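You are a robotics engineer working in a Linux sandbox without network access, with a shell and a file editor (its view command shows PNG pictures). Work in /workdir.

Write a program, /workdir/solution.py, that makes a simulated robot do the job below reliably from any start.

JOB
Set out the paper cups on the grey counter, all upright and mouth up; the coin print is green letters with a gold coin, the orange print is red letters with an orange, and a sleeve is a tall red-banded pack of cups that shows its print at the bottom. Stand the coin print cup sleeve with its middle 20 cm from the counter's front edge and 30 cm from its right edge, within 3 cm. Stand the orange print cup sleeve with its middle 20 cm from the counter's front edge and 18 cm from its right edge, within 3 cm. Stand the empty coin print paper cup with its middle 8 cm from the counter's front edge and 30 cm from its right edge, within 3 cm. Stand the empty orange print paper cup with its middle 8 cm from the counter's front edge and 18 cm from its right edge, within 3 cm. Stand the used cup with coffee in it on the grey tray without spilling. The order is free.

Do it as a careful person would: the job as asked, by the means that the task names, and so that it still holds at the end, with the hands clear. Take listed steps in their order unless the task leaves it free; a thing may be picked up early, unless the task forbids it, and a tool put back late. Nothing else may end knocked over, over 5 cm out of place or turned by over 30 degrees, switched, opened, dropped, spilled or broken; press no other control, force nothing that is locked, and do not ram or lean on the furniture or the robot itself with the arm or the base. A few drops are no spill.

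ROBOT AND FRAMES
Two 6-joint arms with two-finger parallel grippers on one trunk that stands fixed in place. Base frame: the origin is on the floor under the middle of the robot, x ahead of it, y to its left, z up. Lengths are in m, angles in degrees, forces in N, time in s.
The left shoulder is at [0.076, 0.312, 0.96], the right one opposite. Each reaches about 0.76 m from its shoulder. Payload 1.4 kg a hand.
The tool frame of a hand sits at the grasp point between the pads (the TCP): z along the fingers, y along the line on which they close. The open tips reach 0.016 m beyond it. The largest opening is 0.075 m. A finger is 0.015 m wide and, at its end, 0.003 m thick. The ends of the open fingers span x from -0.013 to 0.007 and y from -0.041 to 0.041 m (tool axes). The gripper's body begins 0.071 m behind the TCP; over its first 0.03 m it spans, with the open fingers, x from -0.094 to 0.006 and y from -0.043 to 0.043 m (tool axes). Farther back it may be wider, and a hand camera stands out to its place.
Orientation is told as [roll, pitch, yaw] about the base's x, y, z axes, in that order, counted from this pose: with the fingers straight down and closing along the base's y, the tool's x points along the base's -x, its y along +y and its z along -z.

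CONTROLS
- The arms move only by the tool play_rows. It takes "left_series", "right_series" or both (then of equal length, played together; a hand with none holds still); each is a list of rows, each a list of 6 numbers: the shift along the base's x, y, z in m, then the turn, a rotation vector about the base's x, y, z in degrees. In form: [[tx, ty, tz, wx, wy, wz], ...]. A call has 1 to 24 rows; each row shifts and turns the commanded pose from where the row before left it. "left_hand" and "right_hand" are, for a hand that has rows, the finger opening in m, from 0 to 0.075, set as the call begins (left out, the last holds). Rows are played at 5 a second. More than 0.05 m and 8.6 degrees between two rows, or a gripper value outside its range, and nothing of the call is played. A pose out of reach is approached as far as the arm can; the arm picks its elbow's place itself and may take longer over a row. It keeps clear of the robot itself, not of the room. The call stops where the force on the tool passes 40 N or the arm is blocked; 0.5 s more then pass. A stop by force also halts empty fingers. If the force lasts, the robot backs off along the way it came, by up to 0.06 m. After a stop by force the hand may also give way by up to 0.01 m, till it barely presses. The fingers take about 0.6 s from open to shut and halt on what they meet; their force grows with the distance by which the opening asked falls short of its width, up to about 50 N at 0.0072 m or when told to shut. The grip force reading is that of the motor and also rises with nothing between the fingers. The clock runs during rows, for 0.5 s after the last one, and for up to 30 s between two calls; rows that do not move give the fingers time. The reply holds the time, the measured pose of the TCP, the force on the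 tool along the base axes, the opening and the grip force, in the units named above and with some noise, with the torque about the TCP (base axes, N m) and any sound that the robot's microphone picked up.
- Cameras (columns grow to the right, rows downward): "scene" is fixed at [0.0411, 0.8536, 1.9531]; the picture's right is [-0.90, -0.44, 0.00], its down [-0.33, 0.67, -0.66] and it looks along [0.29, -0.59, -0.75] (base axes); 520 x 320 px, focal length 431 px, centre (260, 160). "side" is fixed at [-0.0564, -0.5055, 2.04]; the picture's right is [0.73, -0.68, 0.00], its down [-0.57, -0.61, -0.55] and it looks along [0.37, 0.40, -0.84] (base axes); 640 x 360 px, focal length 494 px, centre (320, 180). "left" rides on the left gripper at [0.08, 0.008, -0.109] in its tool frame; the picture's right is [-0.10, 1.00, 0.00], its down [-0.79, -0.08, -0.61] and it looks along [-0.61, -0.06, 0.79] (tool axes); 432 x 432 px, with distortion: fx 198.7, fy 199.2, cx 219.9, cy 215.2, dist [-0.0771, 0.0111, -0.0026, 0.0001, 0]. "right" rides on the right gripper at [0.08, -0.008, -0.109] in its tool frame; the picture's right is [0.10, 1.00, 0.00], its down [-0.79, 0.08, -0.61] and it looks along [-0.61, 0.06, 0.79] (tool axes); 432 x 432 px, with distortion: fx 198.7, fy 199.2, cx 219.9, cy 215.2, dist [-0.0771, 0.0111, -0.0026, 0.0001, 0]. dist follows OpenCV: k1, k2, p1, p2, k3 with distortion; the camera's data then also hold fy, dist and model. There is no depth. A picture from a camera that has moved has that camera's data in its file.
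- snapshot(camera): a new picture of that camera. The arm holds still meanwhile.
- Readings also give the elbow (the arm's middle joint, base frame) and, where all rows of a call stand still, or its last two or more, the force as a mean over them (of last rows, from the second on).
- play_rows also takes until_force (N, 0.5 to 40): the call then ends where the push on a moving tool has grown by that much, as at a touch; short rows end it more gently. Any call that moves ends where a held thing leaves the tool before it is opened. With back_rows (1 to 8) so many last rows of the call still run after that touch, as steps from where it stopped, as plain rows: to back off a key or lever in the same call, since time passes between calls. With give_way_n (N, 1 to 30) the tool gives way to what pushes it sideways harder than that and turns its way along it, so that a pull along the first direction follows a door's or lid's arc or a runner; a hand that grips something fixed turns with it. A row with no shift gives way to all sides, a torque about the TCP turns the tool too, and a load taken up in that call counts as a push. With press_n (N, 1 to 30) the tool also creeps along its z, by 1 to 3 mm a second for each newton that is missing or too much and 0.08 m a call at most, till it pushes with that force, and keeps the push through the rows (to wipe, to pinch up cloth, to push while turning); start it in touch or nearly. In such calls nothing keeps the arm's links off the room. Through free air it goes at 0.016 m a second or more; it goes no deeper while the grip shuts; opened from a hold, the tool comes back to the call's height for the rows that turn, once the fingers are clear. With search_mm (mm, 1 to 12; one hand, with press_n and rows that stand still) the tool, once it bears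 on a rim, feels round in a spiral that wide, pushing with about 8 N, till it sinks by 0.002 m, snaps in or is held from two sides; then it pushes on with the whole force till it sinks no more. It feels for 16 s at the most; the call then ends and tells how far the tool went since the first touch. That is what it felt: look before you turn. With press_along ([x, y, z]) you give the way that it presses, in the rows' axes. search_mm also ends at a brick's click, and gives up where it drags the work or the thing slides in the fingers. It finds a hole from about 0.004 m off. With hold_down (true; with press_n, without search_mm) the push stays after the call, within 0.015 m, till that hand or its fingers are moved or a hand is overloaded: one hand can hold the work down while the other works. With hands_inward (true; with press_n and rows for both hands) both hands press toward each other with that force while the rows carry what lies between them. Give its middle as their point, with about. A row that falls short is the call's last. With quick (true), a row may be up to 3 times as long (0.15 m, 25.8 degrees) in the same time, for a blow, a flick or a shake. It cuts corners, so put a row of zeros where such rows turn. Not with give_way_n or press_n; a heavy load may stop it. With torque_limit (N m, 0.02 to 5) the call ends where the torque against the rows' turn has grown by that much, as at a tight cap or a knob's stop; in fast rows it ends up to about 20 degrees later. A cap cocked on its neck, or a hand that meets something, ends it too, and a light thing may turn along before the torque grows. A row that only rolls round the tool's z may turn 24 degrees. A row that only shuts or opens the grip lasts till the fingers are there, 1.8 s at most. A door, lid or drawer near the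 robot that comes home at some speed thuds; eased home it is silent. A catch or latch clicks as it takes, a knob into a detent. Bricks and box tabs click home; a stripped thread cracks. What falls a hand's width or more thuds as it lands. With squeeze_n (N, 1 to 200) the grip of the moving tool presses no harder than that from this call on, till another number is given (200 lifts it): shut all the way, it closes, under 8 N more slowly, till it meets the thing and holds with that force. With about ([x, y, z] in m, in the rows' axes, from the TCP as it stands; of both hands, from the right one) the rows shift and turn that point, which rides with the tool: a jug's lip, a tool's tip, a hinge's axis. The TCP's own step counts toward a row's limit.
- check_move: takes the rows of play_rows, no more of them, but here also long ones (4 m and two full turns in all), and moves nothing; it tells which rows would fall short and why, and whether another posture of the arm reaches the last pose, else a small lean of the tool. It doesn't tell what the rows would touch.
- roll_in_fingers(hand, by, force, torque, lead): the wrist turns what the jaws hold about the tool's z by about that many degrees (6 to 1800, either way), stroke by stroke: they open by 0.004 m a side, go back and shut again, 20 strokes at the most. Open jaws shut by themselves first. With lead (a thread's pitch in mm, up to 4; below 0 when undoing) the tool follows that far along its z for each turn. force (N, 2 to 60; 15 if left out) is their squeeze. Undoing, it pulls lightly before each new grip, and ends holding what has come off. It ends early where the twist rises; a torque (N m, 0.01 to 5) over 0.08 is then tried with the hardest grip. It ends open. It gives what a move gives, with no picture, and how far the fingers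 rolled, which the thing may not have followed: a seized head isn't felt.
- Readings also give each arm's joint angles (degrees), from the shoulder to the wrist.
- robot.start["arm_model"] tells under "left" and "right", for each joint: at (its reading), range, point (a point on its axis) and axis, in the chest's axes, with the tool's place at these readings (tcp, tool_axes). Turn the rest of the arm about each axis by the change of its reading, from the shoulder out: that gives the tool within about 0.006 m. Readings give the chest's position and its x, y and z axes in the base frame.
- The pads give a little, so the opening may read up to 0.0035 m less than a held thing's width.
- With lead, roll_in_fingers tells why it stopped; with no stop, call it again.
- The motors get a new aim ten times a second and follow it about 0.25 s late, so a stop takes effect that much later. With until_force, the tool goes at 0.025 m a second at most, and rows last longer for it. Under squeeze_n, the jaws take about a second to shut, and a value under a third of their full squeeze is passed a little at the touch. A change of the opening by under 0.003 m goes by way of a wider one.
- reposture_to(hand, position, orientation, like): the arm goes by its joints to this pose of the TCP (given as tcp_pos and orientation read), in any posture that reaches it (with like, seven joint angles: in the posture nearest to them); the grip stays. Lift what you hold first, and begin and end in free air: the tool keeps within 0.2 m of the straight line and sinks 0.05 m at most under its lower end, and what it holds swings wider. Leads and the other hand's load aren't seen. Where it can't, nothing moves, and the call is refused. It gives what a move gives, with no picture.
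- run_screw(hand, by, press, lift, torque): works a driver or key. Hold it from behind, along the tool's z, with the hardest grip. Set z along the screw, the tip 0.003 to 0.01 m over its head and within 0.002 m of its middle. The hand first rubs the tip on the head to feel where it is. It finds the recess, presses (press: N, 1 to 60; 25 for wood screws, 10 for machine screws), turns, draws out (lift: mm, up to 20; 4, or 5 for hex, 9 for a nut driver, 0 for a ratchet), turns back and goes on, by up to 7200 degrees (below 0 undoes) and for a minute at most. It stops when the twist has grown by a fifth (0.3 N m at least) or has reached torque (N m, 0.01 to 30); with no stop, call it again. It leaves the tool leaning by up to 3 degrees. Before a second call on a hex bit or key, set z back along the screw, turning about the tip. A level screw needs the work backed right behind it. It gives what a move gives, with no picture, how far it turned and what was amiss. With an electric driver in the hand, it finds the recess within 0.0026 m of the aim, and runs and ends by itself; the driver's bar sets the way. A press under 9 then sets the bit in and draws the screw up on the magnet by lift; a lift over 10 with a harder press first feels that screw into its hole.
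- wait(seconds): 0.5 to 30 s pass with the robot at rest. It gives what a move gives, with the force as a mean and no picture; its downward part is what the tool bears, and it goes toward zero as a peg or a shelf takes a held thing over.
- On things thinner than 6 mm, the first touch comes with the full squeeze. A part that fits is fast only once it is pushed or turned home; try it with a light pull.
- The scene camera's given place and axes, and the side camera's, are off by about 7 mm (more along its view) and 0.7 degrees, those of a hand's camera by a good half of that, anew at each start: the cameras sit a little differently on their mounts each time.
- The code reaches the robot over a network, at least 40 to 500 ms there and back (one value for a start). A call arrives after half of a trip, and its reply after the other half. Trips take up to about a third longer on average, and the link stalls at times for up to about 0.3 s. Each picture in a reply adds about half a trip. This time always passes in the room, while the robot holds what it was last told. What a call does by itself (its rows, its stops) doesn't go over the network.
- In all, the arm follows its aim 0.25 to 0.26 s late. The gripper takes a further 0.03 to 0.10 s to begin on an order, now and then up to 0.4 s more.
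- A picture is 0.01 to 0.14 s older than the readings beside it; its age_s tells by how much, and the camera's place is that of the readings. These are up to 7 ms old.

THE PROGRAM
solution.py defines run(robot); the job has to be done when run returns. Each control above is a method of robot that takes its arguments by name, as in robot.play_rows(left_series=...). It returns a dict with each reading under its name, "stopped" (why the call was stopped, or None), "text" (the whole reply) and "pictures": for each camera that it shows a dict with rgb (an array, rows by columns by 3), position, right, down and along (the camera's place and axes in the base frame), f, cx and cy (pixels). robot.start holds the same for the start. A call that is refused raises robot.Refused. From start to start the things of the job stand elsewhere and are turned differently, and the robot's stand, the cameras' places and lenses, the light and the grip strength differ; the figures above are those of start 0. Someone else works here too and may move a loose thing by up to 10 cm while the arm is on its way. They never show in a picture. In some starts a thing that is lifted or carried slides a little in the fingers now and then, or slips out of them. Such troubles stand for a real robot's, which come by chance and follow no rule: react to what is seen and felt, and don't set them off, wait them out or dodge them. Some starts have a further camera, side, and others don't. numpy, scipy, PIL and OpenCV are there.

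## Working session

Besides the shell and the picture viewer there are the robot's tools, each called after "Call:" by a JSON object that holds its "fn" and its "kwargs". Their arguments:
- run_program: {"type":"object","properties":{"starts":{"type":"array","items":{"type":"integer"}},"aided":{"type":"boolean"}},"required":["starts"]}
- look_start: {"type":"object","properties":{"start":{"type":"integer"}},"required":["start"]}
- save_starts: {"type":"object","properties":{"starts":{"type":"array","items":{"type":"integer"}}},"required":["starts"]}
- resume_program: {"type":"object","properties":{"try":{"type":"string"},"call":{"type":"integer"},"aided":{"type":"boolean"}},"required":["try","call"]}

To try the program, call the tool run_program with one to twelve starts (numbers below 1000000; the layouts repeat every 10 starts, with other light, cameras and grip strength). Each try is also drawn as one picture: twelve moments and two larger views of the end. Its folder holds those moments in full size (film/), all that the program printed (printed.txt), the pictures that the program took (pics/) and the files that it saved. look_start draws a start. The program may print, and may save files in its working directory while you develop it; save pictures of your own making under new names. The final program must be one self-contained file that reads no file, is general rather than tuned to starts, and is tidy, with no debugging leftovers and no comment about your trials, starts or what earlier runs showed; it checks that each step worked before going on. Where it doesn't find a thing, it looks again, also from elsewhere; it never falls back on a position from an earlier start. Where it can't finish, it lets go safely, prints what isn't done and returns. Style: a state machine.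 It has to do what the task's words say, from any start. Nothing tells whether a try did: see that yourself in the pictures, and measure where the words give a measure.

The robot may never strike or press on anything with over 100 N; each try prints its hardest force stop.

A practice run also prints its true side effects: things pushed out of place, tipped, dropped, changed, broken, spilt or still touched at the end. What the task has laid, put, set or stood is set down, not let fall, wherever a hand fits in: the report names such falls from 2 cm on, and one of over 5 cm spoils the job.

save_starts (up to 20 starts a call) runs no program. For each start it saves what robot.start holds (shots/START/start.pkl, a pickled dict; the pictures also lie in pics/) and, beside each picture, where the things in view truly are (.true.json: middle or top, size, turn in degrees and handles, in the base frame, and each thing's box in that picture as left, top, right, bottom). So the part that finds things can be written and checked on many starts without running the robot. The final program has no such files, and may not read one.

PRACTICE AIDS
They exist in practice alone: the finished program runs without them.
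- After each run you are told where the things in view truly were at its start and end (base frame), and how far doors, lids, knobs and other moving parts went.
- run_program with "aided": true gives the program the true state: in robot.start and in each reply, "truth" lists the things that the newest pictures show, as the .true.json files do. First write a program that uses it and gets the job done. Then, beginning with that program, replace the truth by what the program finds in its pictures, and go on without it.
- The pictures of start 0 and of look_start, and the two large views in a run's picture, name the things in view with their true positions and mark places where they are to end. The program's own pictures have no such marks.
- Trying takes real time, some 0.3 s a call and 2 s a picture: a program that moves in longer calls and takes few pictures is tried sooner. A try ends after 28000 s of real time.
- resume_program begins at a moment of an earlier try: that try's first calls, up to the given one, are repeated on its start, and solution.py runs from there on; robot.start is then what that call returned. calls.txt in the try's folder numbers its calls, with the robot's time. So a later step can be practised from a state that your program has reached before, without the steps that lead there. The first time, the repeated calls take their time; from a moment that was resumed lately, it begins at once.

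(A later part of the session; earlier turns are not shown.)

```bash
cd /workdir && cat dev/p4_plan.py dev/lib.py dev/xlib.py dev/t_plan.py dev/dry.py dev/bx.sh
```

```text
# ---------------------------------------------------------------- planning

GOALS = {"coin sleeve": (0.20, 0.30), "orange sleeve": (0.20, 0.18), "coin cup": (0.08, 0.30), "orange cup": (0.08, 0.18)}
COFFEE = "used cup"
PARK = {"left": np.radians([5, -45, 105, 70, 0, 0]), "right": np.radians([-5, -45, 105, 70, 0, 0])}
HEADINGS = np.radians(np.arange(-90, 90.1, 7.5))
CELL, STAND_OFF, HOVER, RISES = 0.015, 0.06, 0.012, (0.09, 0.2)
LIFT, LIFT_OVER_RIM = 0.018, 0.038
MARGINS = (0.03, 0.023, 0.018, 0.014, 0.011, 0.008, 0.005)
TRAY = "tray"


@dataclass(frozen=True)
class Grip:
    """A hold from the side: the fingers' dip, the TCP's height over the foot and its lead past the thing's axis."""
    dip: float
    height: float
    lead: float
    cost: float

    def tool(self, poses, floor, back=0.0, rise=0.0):
        """TCP and tool axes for a thing at x, y with the hand at a heading."""
        tcp = at_height(poses[..., :2], floor + self.height + rise) + (self.lead - back) * level_direction(poses[..., 2])
        return tcp, pointing(poses[..., 2], np.radians(self.dip))


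SLEEVE_GRIPS = (Grip(20, 0.062, -0.006, 0.0), Grip(13, 0.082, -0.011, 25.0))
CUP_GRIPS = (Grip(45, 0.04, -0.008, 0.0), Grip(32, 0.045, -0.002, 2.0), Grip(60, 0.045, -0.014, 3.0), Grip(21, 0.06, -0.005, 8.0))


@dataclass
class Transfer:
    """One thing taken by one arm along a path of x, y and heading."""
    thing: Thing
    side: str
    grip: Grip
    path: np.ndarray
    lift: float
    cost: float


def rounded(xy):
    return tuple(np.round(xy, 4).tolist())


def distance_out(across, above):
    """Distance from a solid, given the distances from its side and from its top."""
    return np.hypot(np.maximum(across, 0), np.maximum(above, 0)) + np.minimum(np.maximum(across, above), 0)


class Planner:
    """Finds an order of transfers, and ways for the hand, that keep clear of everything as it now stands."""

    def __init__(self, world):
        self.world = world
        for name in ("carry_space", "carry_gap", "sweep", "sweep_gap"):
            setattr(self, name, lru_cache(None)(getattr(self, name)))
        self.places = {thing: rounded(world.xy(thing)) for thing in world.things}
        if "counter" in world.belief.index:
            corner, far = world.on_counter((0, 0)), max(x for x, _ in self.places.values())
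            self.origin = corner + 0.02
            axes = [np.arange(self.origin[0], far + 2 * CELL, CELL), self.origin[1] + np.arange(0, 0.75, CELL), HEADINGS]
            self.cells = np.stack(np.meshgrid(*axes, indexing="ij"), -1)

    # --- clearance

    def obstacles(self, places, but=None):
        """The tray and, as (x, y, top), the things at these places."""
        tops = [(*xy, round(self.world.floor_at(xy) + self.world.height(thing), 3))
                for thing, xy in places.items() if thing is not but]
        return tops + [TRAY] * (self.world.tray is not None)

    def gap(self, balls, obstacle):
        """Least distance of each set of balls from an obstacle."""
        centres, radii = balls
        if obstacle == TRAY:
            room = self.world.tray_room(centres[..., :2])
            across, top = np.maximum(-room, room - 0.03), COUNTER_Z + TRAY_RIM
        else:
            across, top = np.hypot(centres[..., 0] - obstacle[0], centres[..., 1] - obstacle[1]) - BAND_RADIUS, obstacle[2]
        return (distance_out(across, centres[..., 2] - top) - radii).min(-1)

    def path_gap(self, side, path, but=None):
        """Least distance from the things along straight pieces between these joint readings."""
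        balls = self.world.balls(side, np.linspace(path[:-1], path[1:], 12))
        return min([self.gap(balls, obstacle).min() for obstacle in self.obstacles(self.places, but)], default=1.0)

    def reachable(self, side, joints, tcp):
        """Whether these readings are within the joints' range and keep the hand off the trunk and the other arm."""
        wrist = arm_points(self.world.shoulder[side], joints)[..., 3, :]
        inward = 1 if side == "right" else -1
        across = [(point[..., 0] < 0.36) & (inward * point[..., 1] > 0.16) for point in (wrist, tcp)]
        return (joint_room(joints) > 0) & (np.hypot(wrist[..., 0], wrist[..., 1]) > 0.22) & ~across[0] & ~across[1]

    def sweep(self, side, grip, xy):
        """Per heading and rise: the way in from the parking pose as joint readings, its balls and whether it is in reach."""
        poses, floor = np.column_stack([np.tile(xy, (len(HEADINGS), 1)), HEADINGS]), self.world.floor_at(xy)
        stages = [[(STAND_OFF + 0.015, rise), (STAND_OFF, HOVER), (0, 0)] for rise in RISES]
        tools = [[grip.tool(poses, floor, *stage) for stage in way] for way in stages]
        tcp, axes = (np.moveaxis([[tool[k] for tool in way] for way in tools], 2, 0) for k in (0, 1))
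        joints = self.world.joints_for(side, tcp, axes)
        fine = np.concatenate([np.linspace(PARK[side], joints[:, :, 0], 10), np.linspace(joints[:, :, 0], joints[:, :, 1], 6),
                               np.linspace(joints[:, :, 1], joints[:, :, 2], 5)])
        return joints, self.world.balls(side, fine), self.reachable(side, joints, tcp).all(-1)

    def sweep_gap(self, side, grip, xy, obstacle):
        return self.gap(self.sweep(side, grip, xy)[1], obstacle).min(0)

    def access(self, side, grip, xy, obstacles):
        """Per heading and rise: the clearance on the way in to a thing at xy, or out again."""
        gaps = np.min([self.sweep_gap(side, grip, xy, obstacle) for obstacle in obstacles], 0)
        return np.where(self.sweep(side, grip, xy)[2], gaps, -1.0)

    def carry_space(self, side, grip, lift):
        """The cells that the arm reaches with a lifted thing, its balls there and the strain on its joints."""
        tcp, axes = grip.tool(self.cells, COUNTER_Z, rise=lift - 0.008)
        joints = self.world.joints_for(side, tcp, axes)
        reach = self.reachable(side, joints, tcp)
        centres, radii = self.world.balls(side, joints[reach])
        return reach, (centres[:, 8:].astype(np.float32), radii[8:].astype(np.float32)), ramp(joint_room(joints), 0.35, 0)

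    def carry_gap(self, side, grip, lift, obstacle):
        reach, balls, _ = self.carry_space(side, grip, lift)
        xy, gaps = self.cells[reach][:, :2], np.full(reach.shape, -1.0, np.float32)
        if obstacle != TRAY:
            load = np.linalg.norm(xy - obstacle[:2], axis=1) - 2 * BAND_RADIUS
        else:
            load = -self.world.tray_room(xy) - FOOT_RADIUS - 0.003 if lift < LIFT_OVER_RIM else 1.0
        gaps[reach] = np.minimum(self.gap(balls, obstacle), load)
        return gaps

    def around(self, xy):
        """Index of the four columns of cells round a place."""
        i, j = np.clip((np.subtract(xy, self.origin) // CELL).astype(int), 0, np.array(self.cells.shape[:2]) - 2)
        return np.s_[i:i + 2, j:j + 2]

    # --- single transfers

    def options(self, places, thing, target, margin):
        """The arms and grips that can do a transfer, with their clearances at its ends and in between."""
        obstacles, ends = self.obstacles(places, thing), (places[thing], target)
        lift = LIFT_OVER_RIM if max(map(self.world.floor_at, ends)) > COUNTER_Z else LIFT
        for grip, side in itertools.product(SLEEVE_GRIPS if thing.sleeve else CUP_GRIPS, SIDES):
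            access = [self.access(side, grip, xy, obstacles).max(1) for xy in ends]
            if min(gaps.max() for gaps in access) >= margin:
                carry = np.min([self.carry_gap(side, grip, lift, obstacle) for obstacle in obstacles], 0)
                labels = ndimage.label(carry >= margin)[0]
                regions = [labels[self.around(xy)][..., gaps >= margin] for xy, gaps in zip(ends, access)]
                if np.intersect1d(*regions).any():
                    yield side, grip, lift, access, carry

    def route(self, thing, target, margin, side, grip, lift, access, carry):
        """The cheapest path through the free cells: short, roomy and easy on the joints."""
        def crowding(gaps):
            return np.where(gaps >= margin, 4 * ramp(gaps, 0.05, 0) ** 3, np.inf)

        toll = 0.01 + crowding(carry) + self.carry_space(side, grip, lift)[2] ** 2
        steps = np.linalg.norm(np.moveaxis(np.indices((3, 3, 3)) - 1, 0, -1), axis=-1) * 0.3
        first, last = (np.full(toll.shape, np.inf) for _ in range(2))
        for end, xy, gaps in zip((first, last), (self.places[thing], target), access):
            end[self.around(xy)] = 5 * (crowding(gaps) + toll[self.around(xy)])
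        cost, before = last, None
        while not np.array_equal(cost, before):
            cost, before = np.minimum(cost, ndimage.grey_erosion(cost, structure=-steps, mode="nearest") + toll), cost
        trail = [np.unravel_index(np.argmin(cost + first), cost.shape)]
        total, padded = (cost + first).min(), np.pad(cost, 1, constant_values=np.inf)
        while cost[trail[-1]] < last[trail[-1]]:
            near = padded[tuple(slice(k, k + 3) for k in trail[-1])] + steps
            near[1, 1, 1] = np.inf
            trail.append(tuple(np.add(trail[-1], np.unravel_index(np.argmin(near), near.shape)) - 1))
        path = np.array([self.cells[cell] for cell in trail + trail[-1:] * (len(trail) == 1)])
        path[0, :2], path[-1, :2] = self.places[thing], target
        for _ in range(2):
            path[1:-1] = (path[:-2] + 2 * path[1:-1] + path[2:]) / 4
        return Transfer(thing, side, grip, path, lift, total + grip.cost)

    def transfer(self, thing, target, margin):
        routes = [self.route(thing, target, margin, *option) for option in self.options(self.places, thing, target, margin)]
        return min(routes, key=lambda route: route.cost)

    def way(self, transfer, pose):
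        """Joint readings between the parking pose and the hand's stand-off from this end of a transfer."""
        xy, heading = rounded(pose[:2]), np.argmin(np.abs(HEADINGS - pose[2]))
        gaps = self.access(transfer.side, transfer.grip, xy, self.obstacles(self.places, transfer.thing))[heading]
        return self.sweep(transfer.side, transfer.grip, xy)[0][heading, np.argmax(np.minimum(gaps, 0.04)), :2]

    # --- the order of transfers

    def targets(self, thing):
        """Where a thing may end: its place on the counter, or a few places on the near part of the tray."""
        if thing.role != COFFEE:
            return [rounded(self.world.on_counter(GOALS[thing.role]))]
        spots = self.world.tray[:2] + grid((-0.09, 0.09), (-0.045, 0.0), 0.045) @ flat_turn(self.world.tray[2]).T
        spots = spots[spots[:, 0] < 0.66]
        return [rounded(xy) for xy in spots[np.argsort(np.abs(spots - (0.53, spots[:, 1].min())).sum(1))][:3]]

    def spare_places(self, places, thing):
        """Free places on the counter, out of the way of the goals, where a thing may wait."""
        spots = self.cells[2::4, 2::4, 0, :2].reshape(-1, 2)
        taken = [self.world.on_counter(goal) for goal in GOALS.values()] + [xy for other, xy in places.items() if other is not thing]
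        room = np.min([np.linalg.norm(spots - xy, axis=1) for xy in taken], 0)
        free = (room > 0.11) & (self.world.tray_room(spots) < -0.05) & (self.world.from_edges(spots)[:, 1] < 0.48)
        free &= np.linalg.norm(spots - places[thing], axis=1) > 0.05
        return [rounded(xy) for xy in spots[free][np.argsort(-room[free])[:8]]]

    def order(self, places, todo, margin, detours, tried):
        """A list of (thing, target) that finishes the job with this many stops at spare places, or None."""
        if not todo:
            return []
        state = (tuple(places.values()), detours)
        if state in tried:
            return None
        tried.add(state)
        moves = [(thing, target, 0) for thing in todo for target in self.targets(thing)]
        moves += [(thing, xy, 1) for thing in places if detours for xy in self.spare_places(places, thing)]
        for thing, target, detour in moves:
            if any(self.options(places, thing, target, margin)):
                left = [other for other in todo if other is not thing] + [thing] * detour
                rest = self.order({**places, thing: target}, left, margin, detours - detour, tried)
                if rest is not None:
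                    return [(thing, target)] + rest
        return None

    def next_transfer(self, todo):
        """The first transfer of the roomiest order; without one, any transfer that puts a thing in its place."""
        searches = [(margin, 0) for margin in MARGINS[:5]] + [(MARGINS[3], 1)] + [(margin, 0) for margin in MARGINS[5:]]
        searches += [(MARGINS[5], 1), (MARGINS[5], 2)]
        for wanted in [todo] + [[thing] for thing in todo]:
            for margin, detours in searches:
                order = self.order(self.places, wanted, margin, detours, set())
                if order:
                    return self.transfer(*order[0], margin)
        return None
import sys,glob,json,pickle,os,time
from PIL import Image, ImageDraw
for _f in sorted(glob.glob('/workdir/dev/p[0-4]_*.py')): exec(compile(open(_f).read(),_f,'exec'))
np.set_printoptions(precision=4, suppress=True, linewidth=170)
def start(s): return pickle.load(open(f'/workdir/shots/{s}/start.pkl','rb'))
def truth(s):
    seen={}
    for k in (s%10,s%10+10):
      for f in glob.glob(f'/workdir/shots/{k}/pics/*.true.json'):
        for t in json.load(open(f))['things']: seen[t['name'],str(t.get('centre'))]=t
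    return list(seen.values())
def big(v,k=2,g=0.7): return cv2.resize((255*(v.rgb/255)**g).astype('uint8'),None,fx=k,fy=k,interpolation=cv2.INTER_CUBIC)
def dots(im,uv,k,cols=None):
    for i,u in enumerate(uv):
        if abs(u).max()<3000: cv2.circle(im,tuple(np.round(((u+.5)*k-.5)*8).astype(int)),8,(0,255,255) if cols is None or cols[i]>0.5 else (255,0,255),-1,cv2.LINE_AA,3)
    return im
def joints_of(w,d): return {h:inverse(w.shoulder[h],*read_pose(d,h)) for h in SIDES}
def true_things(s): return [(np.array(t['centre'][:2]),'sleeve' in t['name'],t['size'][2],t['name']) for t in truth(s) if 'sleeve' in t['name'] or 'paper cup' in t['name']]
def true_corner(s): return np.array([t['top'][:2] for t in truth(s) if t['name']=='service counter'][0])-[0.13,0.77]
def overlay(w,v,k=2):
    im=big(v,k)
    b=cv2.resize(v.blocked,None,fx=k,fy=k)>0.5; im[b]=im[b]//2+np.uint8([0,0,50])
    for key,(p,t,o,so),m in w.outlines(v):
        seen=w.in_sight(v,p,key)
        if seen.sum():
            uv,n=v.normals(p[seen],t[seen],o[seen]); off,tr=v.find_edges(uv,n,so[seen],1); dots(im,uv,k,tr)
    return im
def true_world(s,d=None):
    w=World(d or start(s))
    for p,sl,h,n in true_things(s):
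        th=Thing(sl,n); w.things.append(th); w.belief.reset(th,[*p,h],[0.0007,0.0007,0.0005])
    return w
def true_tray(s): return [np.array([*t['top'][:2],np.radians((t['yaw']+90)%180-90)]) for t in truth(s) if t['name']=='tray'][0]

import pickle
np.set_printoptions(precision=4, suppress=True, linewidth=170)
LOG = open('log.txt', 'w')
def log(*a): print(*a, file=LOG, flush=True)
class X:
    def __init__(s, robot):
        s.r = robot; s.last = robot.start; s.w = w = World(robot.start)
        s.aim = {h: s.joints(h) for h in SIDES}; s.moves = []; s.shots = []
        s.T = {}
        for t in robot.start['truth']:
            if 'cup sleeve' in t['name'] or 'paper cup' in t['name']:
                th = Thing('sleeve' in t['name'], t['name']); w.things.append(th)
                w.belief.reset(th, [*t['centre'][:2], t['size'][2]], [0.0007, 0.0007, 0.0005])
        for h in SIDES: w.view(h, robot.start['pictures'][h], s.both())
    def thing(s, name, near=None):
        c = [t for t in s.w.things if name in t.role]
        return min(c, key=lambda t: 0 if near is None else np.linalg.norm(s.w.xy(t) - near))
    def both(s): return {h: s.joints(h) for h in SIDES}
    def joints(s, h): return inverse(s.w.shoulder[h], *read_pose(s.last, h))
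    def pose(s, h): return s.w.true_pose(h, s.joints(h))
    def follow(s, h, path, step=0.03, spin=6, hold=0, grip=None, **kw):
        sh = s.w.shoulder[h]; path = np.vstack([s.aim[h], path]); before = s.joints(h)
        fine = np.vstack([np.linspace(a, b, 20, endpoint=False) for a, b in zip(path, path[1:])] + [path[-1]])
        p, R = forward(sh, fine)
        cost = np.maximum(np.linalg.norm(np.diff(p, axis=0), axis=1) / step, np.linalg.norm(turn_of(R[1:] @ R[:-1].transpose(0, 2, 1)), axis=1) / np.radians(spin))
        t = np.concatenate([[0], np.cumsum(cost + 1e-9)]); n = int(np.ceil(t[-1]))
        q = np.stack([np.interp(np.linspace(0, t[-1], n + 1), t, c) for c in fine.T], 1)
        p, R = forward(sh, q)
        rows = np.hstack([np.diff(p, axis=0), np.degrees(turn_of(R[1:] @ R[:-1].transpose(0, 2, 1)))]).tolist() + [[0.] * 6] * hold
        if grip is not None: kw[h + '_hand'] = grip
        s.aim[h] = q[-1]
        while rows:
            s.last = s.r.play_rows(**{h + '_series': rows[:24]}, **kw); rows = rows[24:]
            if s.last['stopped'] or 'out of reach' in s.last['text']:
                log('STOP', s.last['stopped'], s.last['text'][:300]); s.aim[h] = s.joints(h); break
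        s.moves.append((h, q, before, s.joints(h), {k: v for k, v in s.last.items() if k != 'pictures'}))
        log(' ', h, 't=%.1f' % s.last['time_s'], 'dq', np.degrees(q[-1] - q[0]).round(1), 'lag', np.degrees(s.joints(h) - q[-1]).round(2), 'w', s.last[h + '_gripper_width'], s.last[h + '_grasp_force'], 'F', s.last[h + '_wrist_force'], s.last.get('heard', ''))
    def line(s, h, p, R, fix=True, **kw):
        """straight to the true pose p,R; with fix the present lag is kept"""
        lag = s.aim[h] - s.joints(h)
        p0, R0 = s.pose(h) if fix else s.w.true_pose(h, s.aim[h])
        f = np.linspace(0, 1, 6)[1:, None]
        q = s.w.joints_for(h, p0 + f * (p - p0), turn(f * turn_of(R @ R0.T)) @ R0)
        s.follow(h, q + (lag if fix else 0), **kw)
        a, A = s.pose(h); log('   at', a, 'err mm', ((a - p) * 1000).round(1), 'deg', np.degrees(turn_of(A @ R.T)).round(1))
    def goto(s, h, p, R, **kw):
        q = s.w.joints_for(h, np.array(p), R); assert joint_room(q) > -0.03, np.degrees(q)
        s.follow(h, q[None], **kw)
    def grip(s, h, width, hold=5, **kw): s.follow(h, s.aim[h][None], grip=width, hold=hold, **kw)
    def park(s):
        for h, sg in (('left', 1), ('right', -1)):
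            p, R = read_pose(s.last, h)
            if p[2] < 1: s.follow(h, inverse(s.w.shoulder[h], p + [-0.03, 0, 0.1], R)[None], step=0.045)
            s.follow(h, np.radians([[sg * 5, -45, 105, 70, 0, 0]]), step=0.045, spin=8)
    def snap(s, cam, tag='', fit=False, align=False):
        r = s.r.snapshot(camera=cam); s.shots.append((tag, cam, r, {k: v for k, v in s.last.items() if k != 'pictures'}))
        log('snap', len(s.shots) - 1, cam, tag, [(t['name'].replace(' print', '').replace(' paper', ''), t['centre'], t['tilt']) for t in r.get('truth', []) if 'cup sleeve' in t['name'] or 'paper cup' in t['name']] if not fit else '')
        if fit:
            w = s.w; v = w.view(cam, r['pictures'][cam], s.both())
            if align: w.align(v)
            w.fit([v], COARSE); w.belief.accept()
            log('   fit stray', (v.stray[:3] * 1000).round(1), np.degrees(v.stray[3:]).round(2), [(k.role[:12], np.round(x, 2).tolist()) for k, x in v.support.items()])
            return v
    def save(s): pickle.dump(dict(moves=s.moves, shots=s.shots), open('log.pkl', 'wb'))
    def side_grasp(s, h, th, heading, dip, height, depth, squeeze, first=False, cams=('side',), width=0.0):
        w = s.w; R = pointing(np.radians(heading), np.radians(dip)); d = level_direction(np.radians(np.float64(heading)))
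        p = w.foot(th) + height * UP + depth * d
        if first:
            s.goto(h, p - 0.14 * d + 0.08 * UP, pointing(np.radians(heading), np.radians(max(dip, 35)))); s.snap(h, 'far', True, True)
        s.line(h, p - 0.09 * d + 0.01 * UP, R, fix=False); s.snap(h, 'pre', True, True)
        s.line(h, p - 0.06 * d, R, step=0.01); v = s.snap(h, 'pre2', True)
        p = w.foot(th) + height * UP + depth * d - v.stray[:3]
        s.line(h, p - 0.03 * d, R, step=0.008); s.line(h, p - 0.012 * d, R, step=0.006); s.line(h, p, R, step=0.005)
        s.snap(h, 'around')
        s.grip(h, width, 8, squeeze_n=squeeze); s.snap(h, 'shut')
        for c in cams: s.snap(c, 'shut')
        return p, R, d
exec(open('/workdir/dev/lib.py').read())
def plan_world(s):
    w=true_world(s); w.tray=true_tray(s); w.belief.reset('counter',[*true_corner(s),0],[1e-3]*3)
    oc=sorted([t for t in w.things if t.role=='orange print paper cup'],key=lambda t:w.xy(t)[1])
    for t in w.things: t.role={'coin print paper cup':'coin cup','coin print cup sleeve':'coin sleeve','orange print cup sleeve':'orange sleeve','orange print paper cup':'orange cup'}[t.role]
    oc[1].role=COFFEE
    w.things.sort(key=lambda t:not t.sleeve)
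    return w
if __name__=='__main__':
  for s in (0,1,2,3,5,6,7,8,9):
    w=plan_world(s); todo=list(w.things); print('layout',s)
    for k in range(8):
        if not todo: break
        t0=time.time(); P=Planner(w); 
        orig=P.transfer; M=[]
        P.transfer=lambda th,ta,m:(M.append(m),orig(th,ta,m))[1]
        T=P.next_transfer(todo)
        if T is None: print('  FAIL',[t.role for t in todo]); break
        end=T.path[-1,:2]; done=rounded(end) in P.targets(T.thing)
        print('  %-13s %-5s dip %d m %.3f head %4.0f->%4.0f n %2d cost %5.1f %s %.1fs'%(T.thing.role,T.side,T.grip.dip,M[0],*np.degrees(T.path[[0,-1],2]),len(T.path),T.cost,'' if done else 'PARK %s'%w.from_edges(end),time.time()-t0))
        w.put(T.thing,end,0.001)
        if T.thing in todo: todo.remove(T.thing)
        if not done: todo.append(T.thing)
import sys,pickle,numpy as np,runpy,os,json,glob
from scipy.spatial.transform import Rotation as Rot
DOWN=np.diag([-1.,1,-1])
class Fake:
    class Refused(Exception): pass
    def __init__(s,st):
        s.start=pickle.load(open(f'/workdir/shots/{st}/start.pkl','rb')); s.st=dict(s.start,stopped=None,text='')
        seen={}
        for f in glob.glob(f'/workdir/shots/{st}/pics/*.true.json'):
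            for t in json.load(open(f))['things']: seen[t['name'],str(t.get('centre'))]=t
        s.start['truth']=s.st['truth']=list(seen.values())
    def play_rows(s,**k):
        for h in('left','right'):
            p=np.array(s.st[h+'_tcp_pos']);R=Rot.from_euler('xyz',s.st[h+'_orientation'],degrees=True)
            for r in k.get(h+'_series',[]):
                p=p+r[:3];R=Rot.from_rotvec(r[3:],degrees=True)*R
            s.st[h+'_tcp_pos']=list(p);s.st[h+'_orientation']=list(R.as_euler('xyz',degrees=True))
        return dict(s.st)
    def snapshot(s,camera): return dict(s.st)
    def wait(s,seconds): return dict(s.st)
os.chdir('/tmp')
runpy.run_path('/workdir/solution.py')['run'](Fake(int(sys.argv[1])))
#!/bin/bash
cd /workdir/dev && cat p0_head.py p1_kin.py p2_view.py p3_world.py xlib.py $1 > ../solution.py
```

View /workdir/start0/pics/000_side.png

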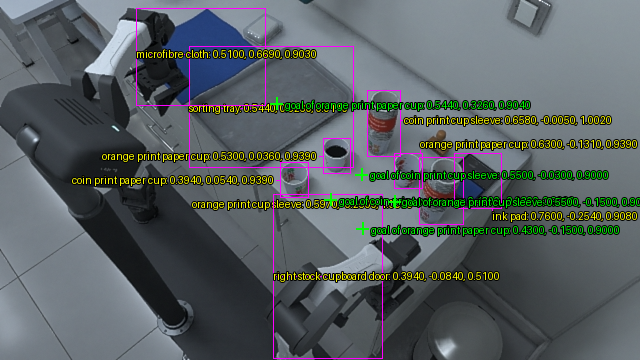

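```bash
cd /workdir && cat dev/mont.py dev/x1.py dev/e2.py && ls runs && ls shots/0 shots/0/pics && python3 dev/mont.py 4 400 shots/{0,1,2,3,4,5,6,7,8,9,10,13}/pics/*scene.png
```

```text
import sys,glob
from PIL import Image, ImageDraw
# mont.py cols size files...
cols=int(sys.argv[1]); S=int(sys.argv[2]); fs=sys.argv[3:]
rows=(len(fs)+cols-1)//cols
ims=[Image.open(f).convert('RGB') for f in fs]
H=max(int(S*i.height/i.width) for i in ims)
im=Image.new('RGB',(cols*S,rows*H))
for i,(f,a) in enumerate(zip(fs,ims)):
    a=a.resize((S,int(S*a.height/a.width)),Image.LANCZOS)
    ImageDraw.Draw(a).text((3,3),f.split('/')[-1],fill=(255,255,0))
    im.paste(a,((i%cols)*S,(i//cols)*H))
im.save('/tmp/m.png')
def run(robot):
    x = X(robot); x.park(); w = x.w
    try:
        h = 'right'; th = x.thing('orange print cup sleeve')
        p, R, d = x.side_grasp(h, th, 5, 20, 0.058, -0.006, 20, True)
        x.line(h, p + 0.03 * UP, R, step=0.01); x.snap(h, 'lifted'); x.snap('side', 'lifted')
        p = p + [-0.06, 0.02, 0]
        x.line(h, p + 0.03 * UP, R, step=0.02); x.snap(h, 'moved')
        x.line(h, p + 0.008 * UP, R, step=0.008); x.line(h, p - 0.002 * UP, R, step=0.003); x.snap(h, 'down')
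        x.grip(h, 0.075, 4); x.snap(h, 'open')
        x.line(h, p - 0.09 * d + 0.004 * UP, R, step=0.012); x.snap(h, 'back'); x.snap('side', 'back')
    finally: x.save()
def run(robot):
    b = Bot(robot)
    T = [t for t in robot.start['truth'] if 'cup sleeve' in t['name'] or 'paper cup' in t['name']]
    mid = np.mean([t['centre'][:2] for t in T], 0)
    rng = np.random.default_rng(1)
    park = {h: fk(h, [sg * 5, -45, 105, 70, 0, 0]) for h, sg in (('left', 1), ('right', -1))}
    print(park)
    for h in park:
        p, R = b.cmd[h]
        if p[2] < 1: b.move(h, p + [-0.03, 0, 0.1])
        b.jmove(h, *park[h])
    b.snap('scene'); b.snap('side')
    for h in ('right', 'left'):
        P = []
        while len(P) < 12:
            p = np.array([rng.uniform(0.28, 0.6), mid[1] + rng.uniform(-0.3, 0.3), rng.uniform(1.08, 1.2)])
            to = mid + [0.05, 0] - p[:2]; yaw = np.degrees(np.arctan2(to[1], to[0])) + rng.uniform(-12, 12)
            R = aim(yaw, rng.uniform(22, 60)); q = ik(h, p, R)
            if not okq(q, 5) or abs(q[4]) > 45 or abs(yaw) > 65: continue
            if min(np.linalg.norm(p[:2] - t['centre'][:2]) for t in T if 'sleeve' in t['name']) < 0.17: continue
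            if (p[1] if h == 'right' else -p[1]) > 0.12: continue
            P.append((p, R))
        for p, R in P:
            b.jmove(h, p, R, step=0.045, turn=8); b.snap(h)
        b.jmove(h, *park[h])
    b.save()
002_start6
003_start4
004_start5
005_start5
006_start5
007_start0
007_start16
007_start3
007_start5
008_start0
009_start0
010_start0
shots/0:
pics
start.pkl

shots/0/pics:
000_left.json
000_left.png
000_left.true.json
000_right.json
000_right.png
000_right.true.json
000_scene.json
000_scene.png
000_scene.true.json
000_side.json
000_side.png
000_side.true.json
```

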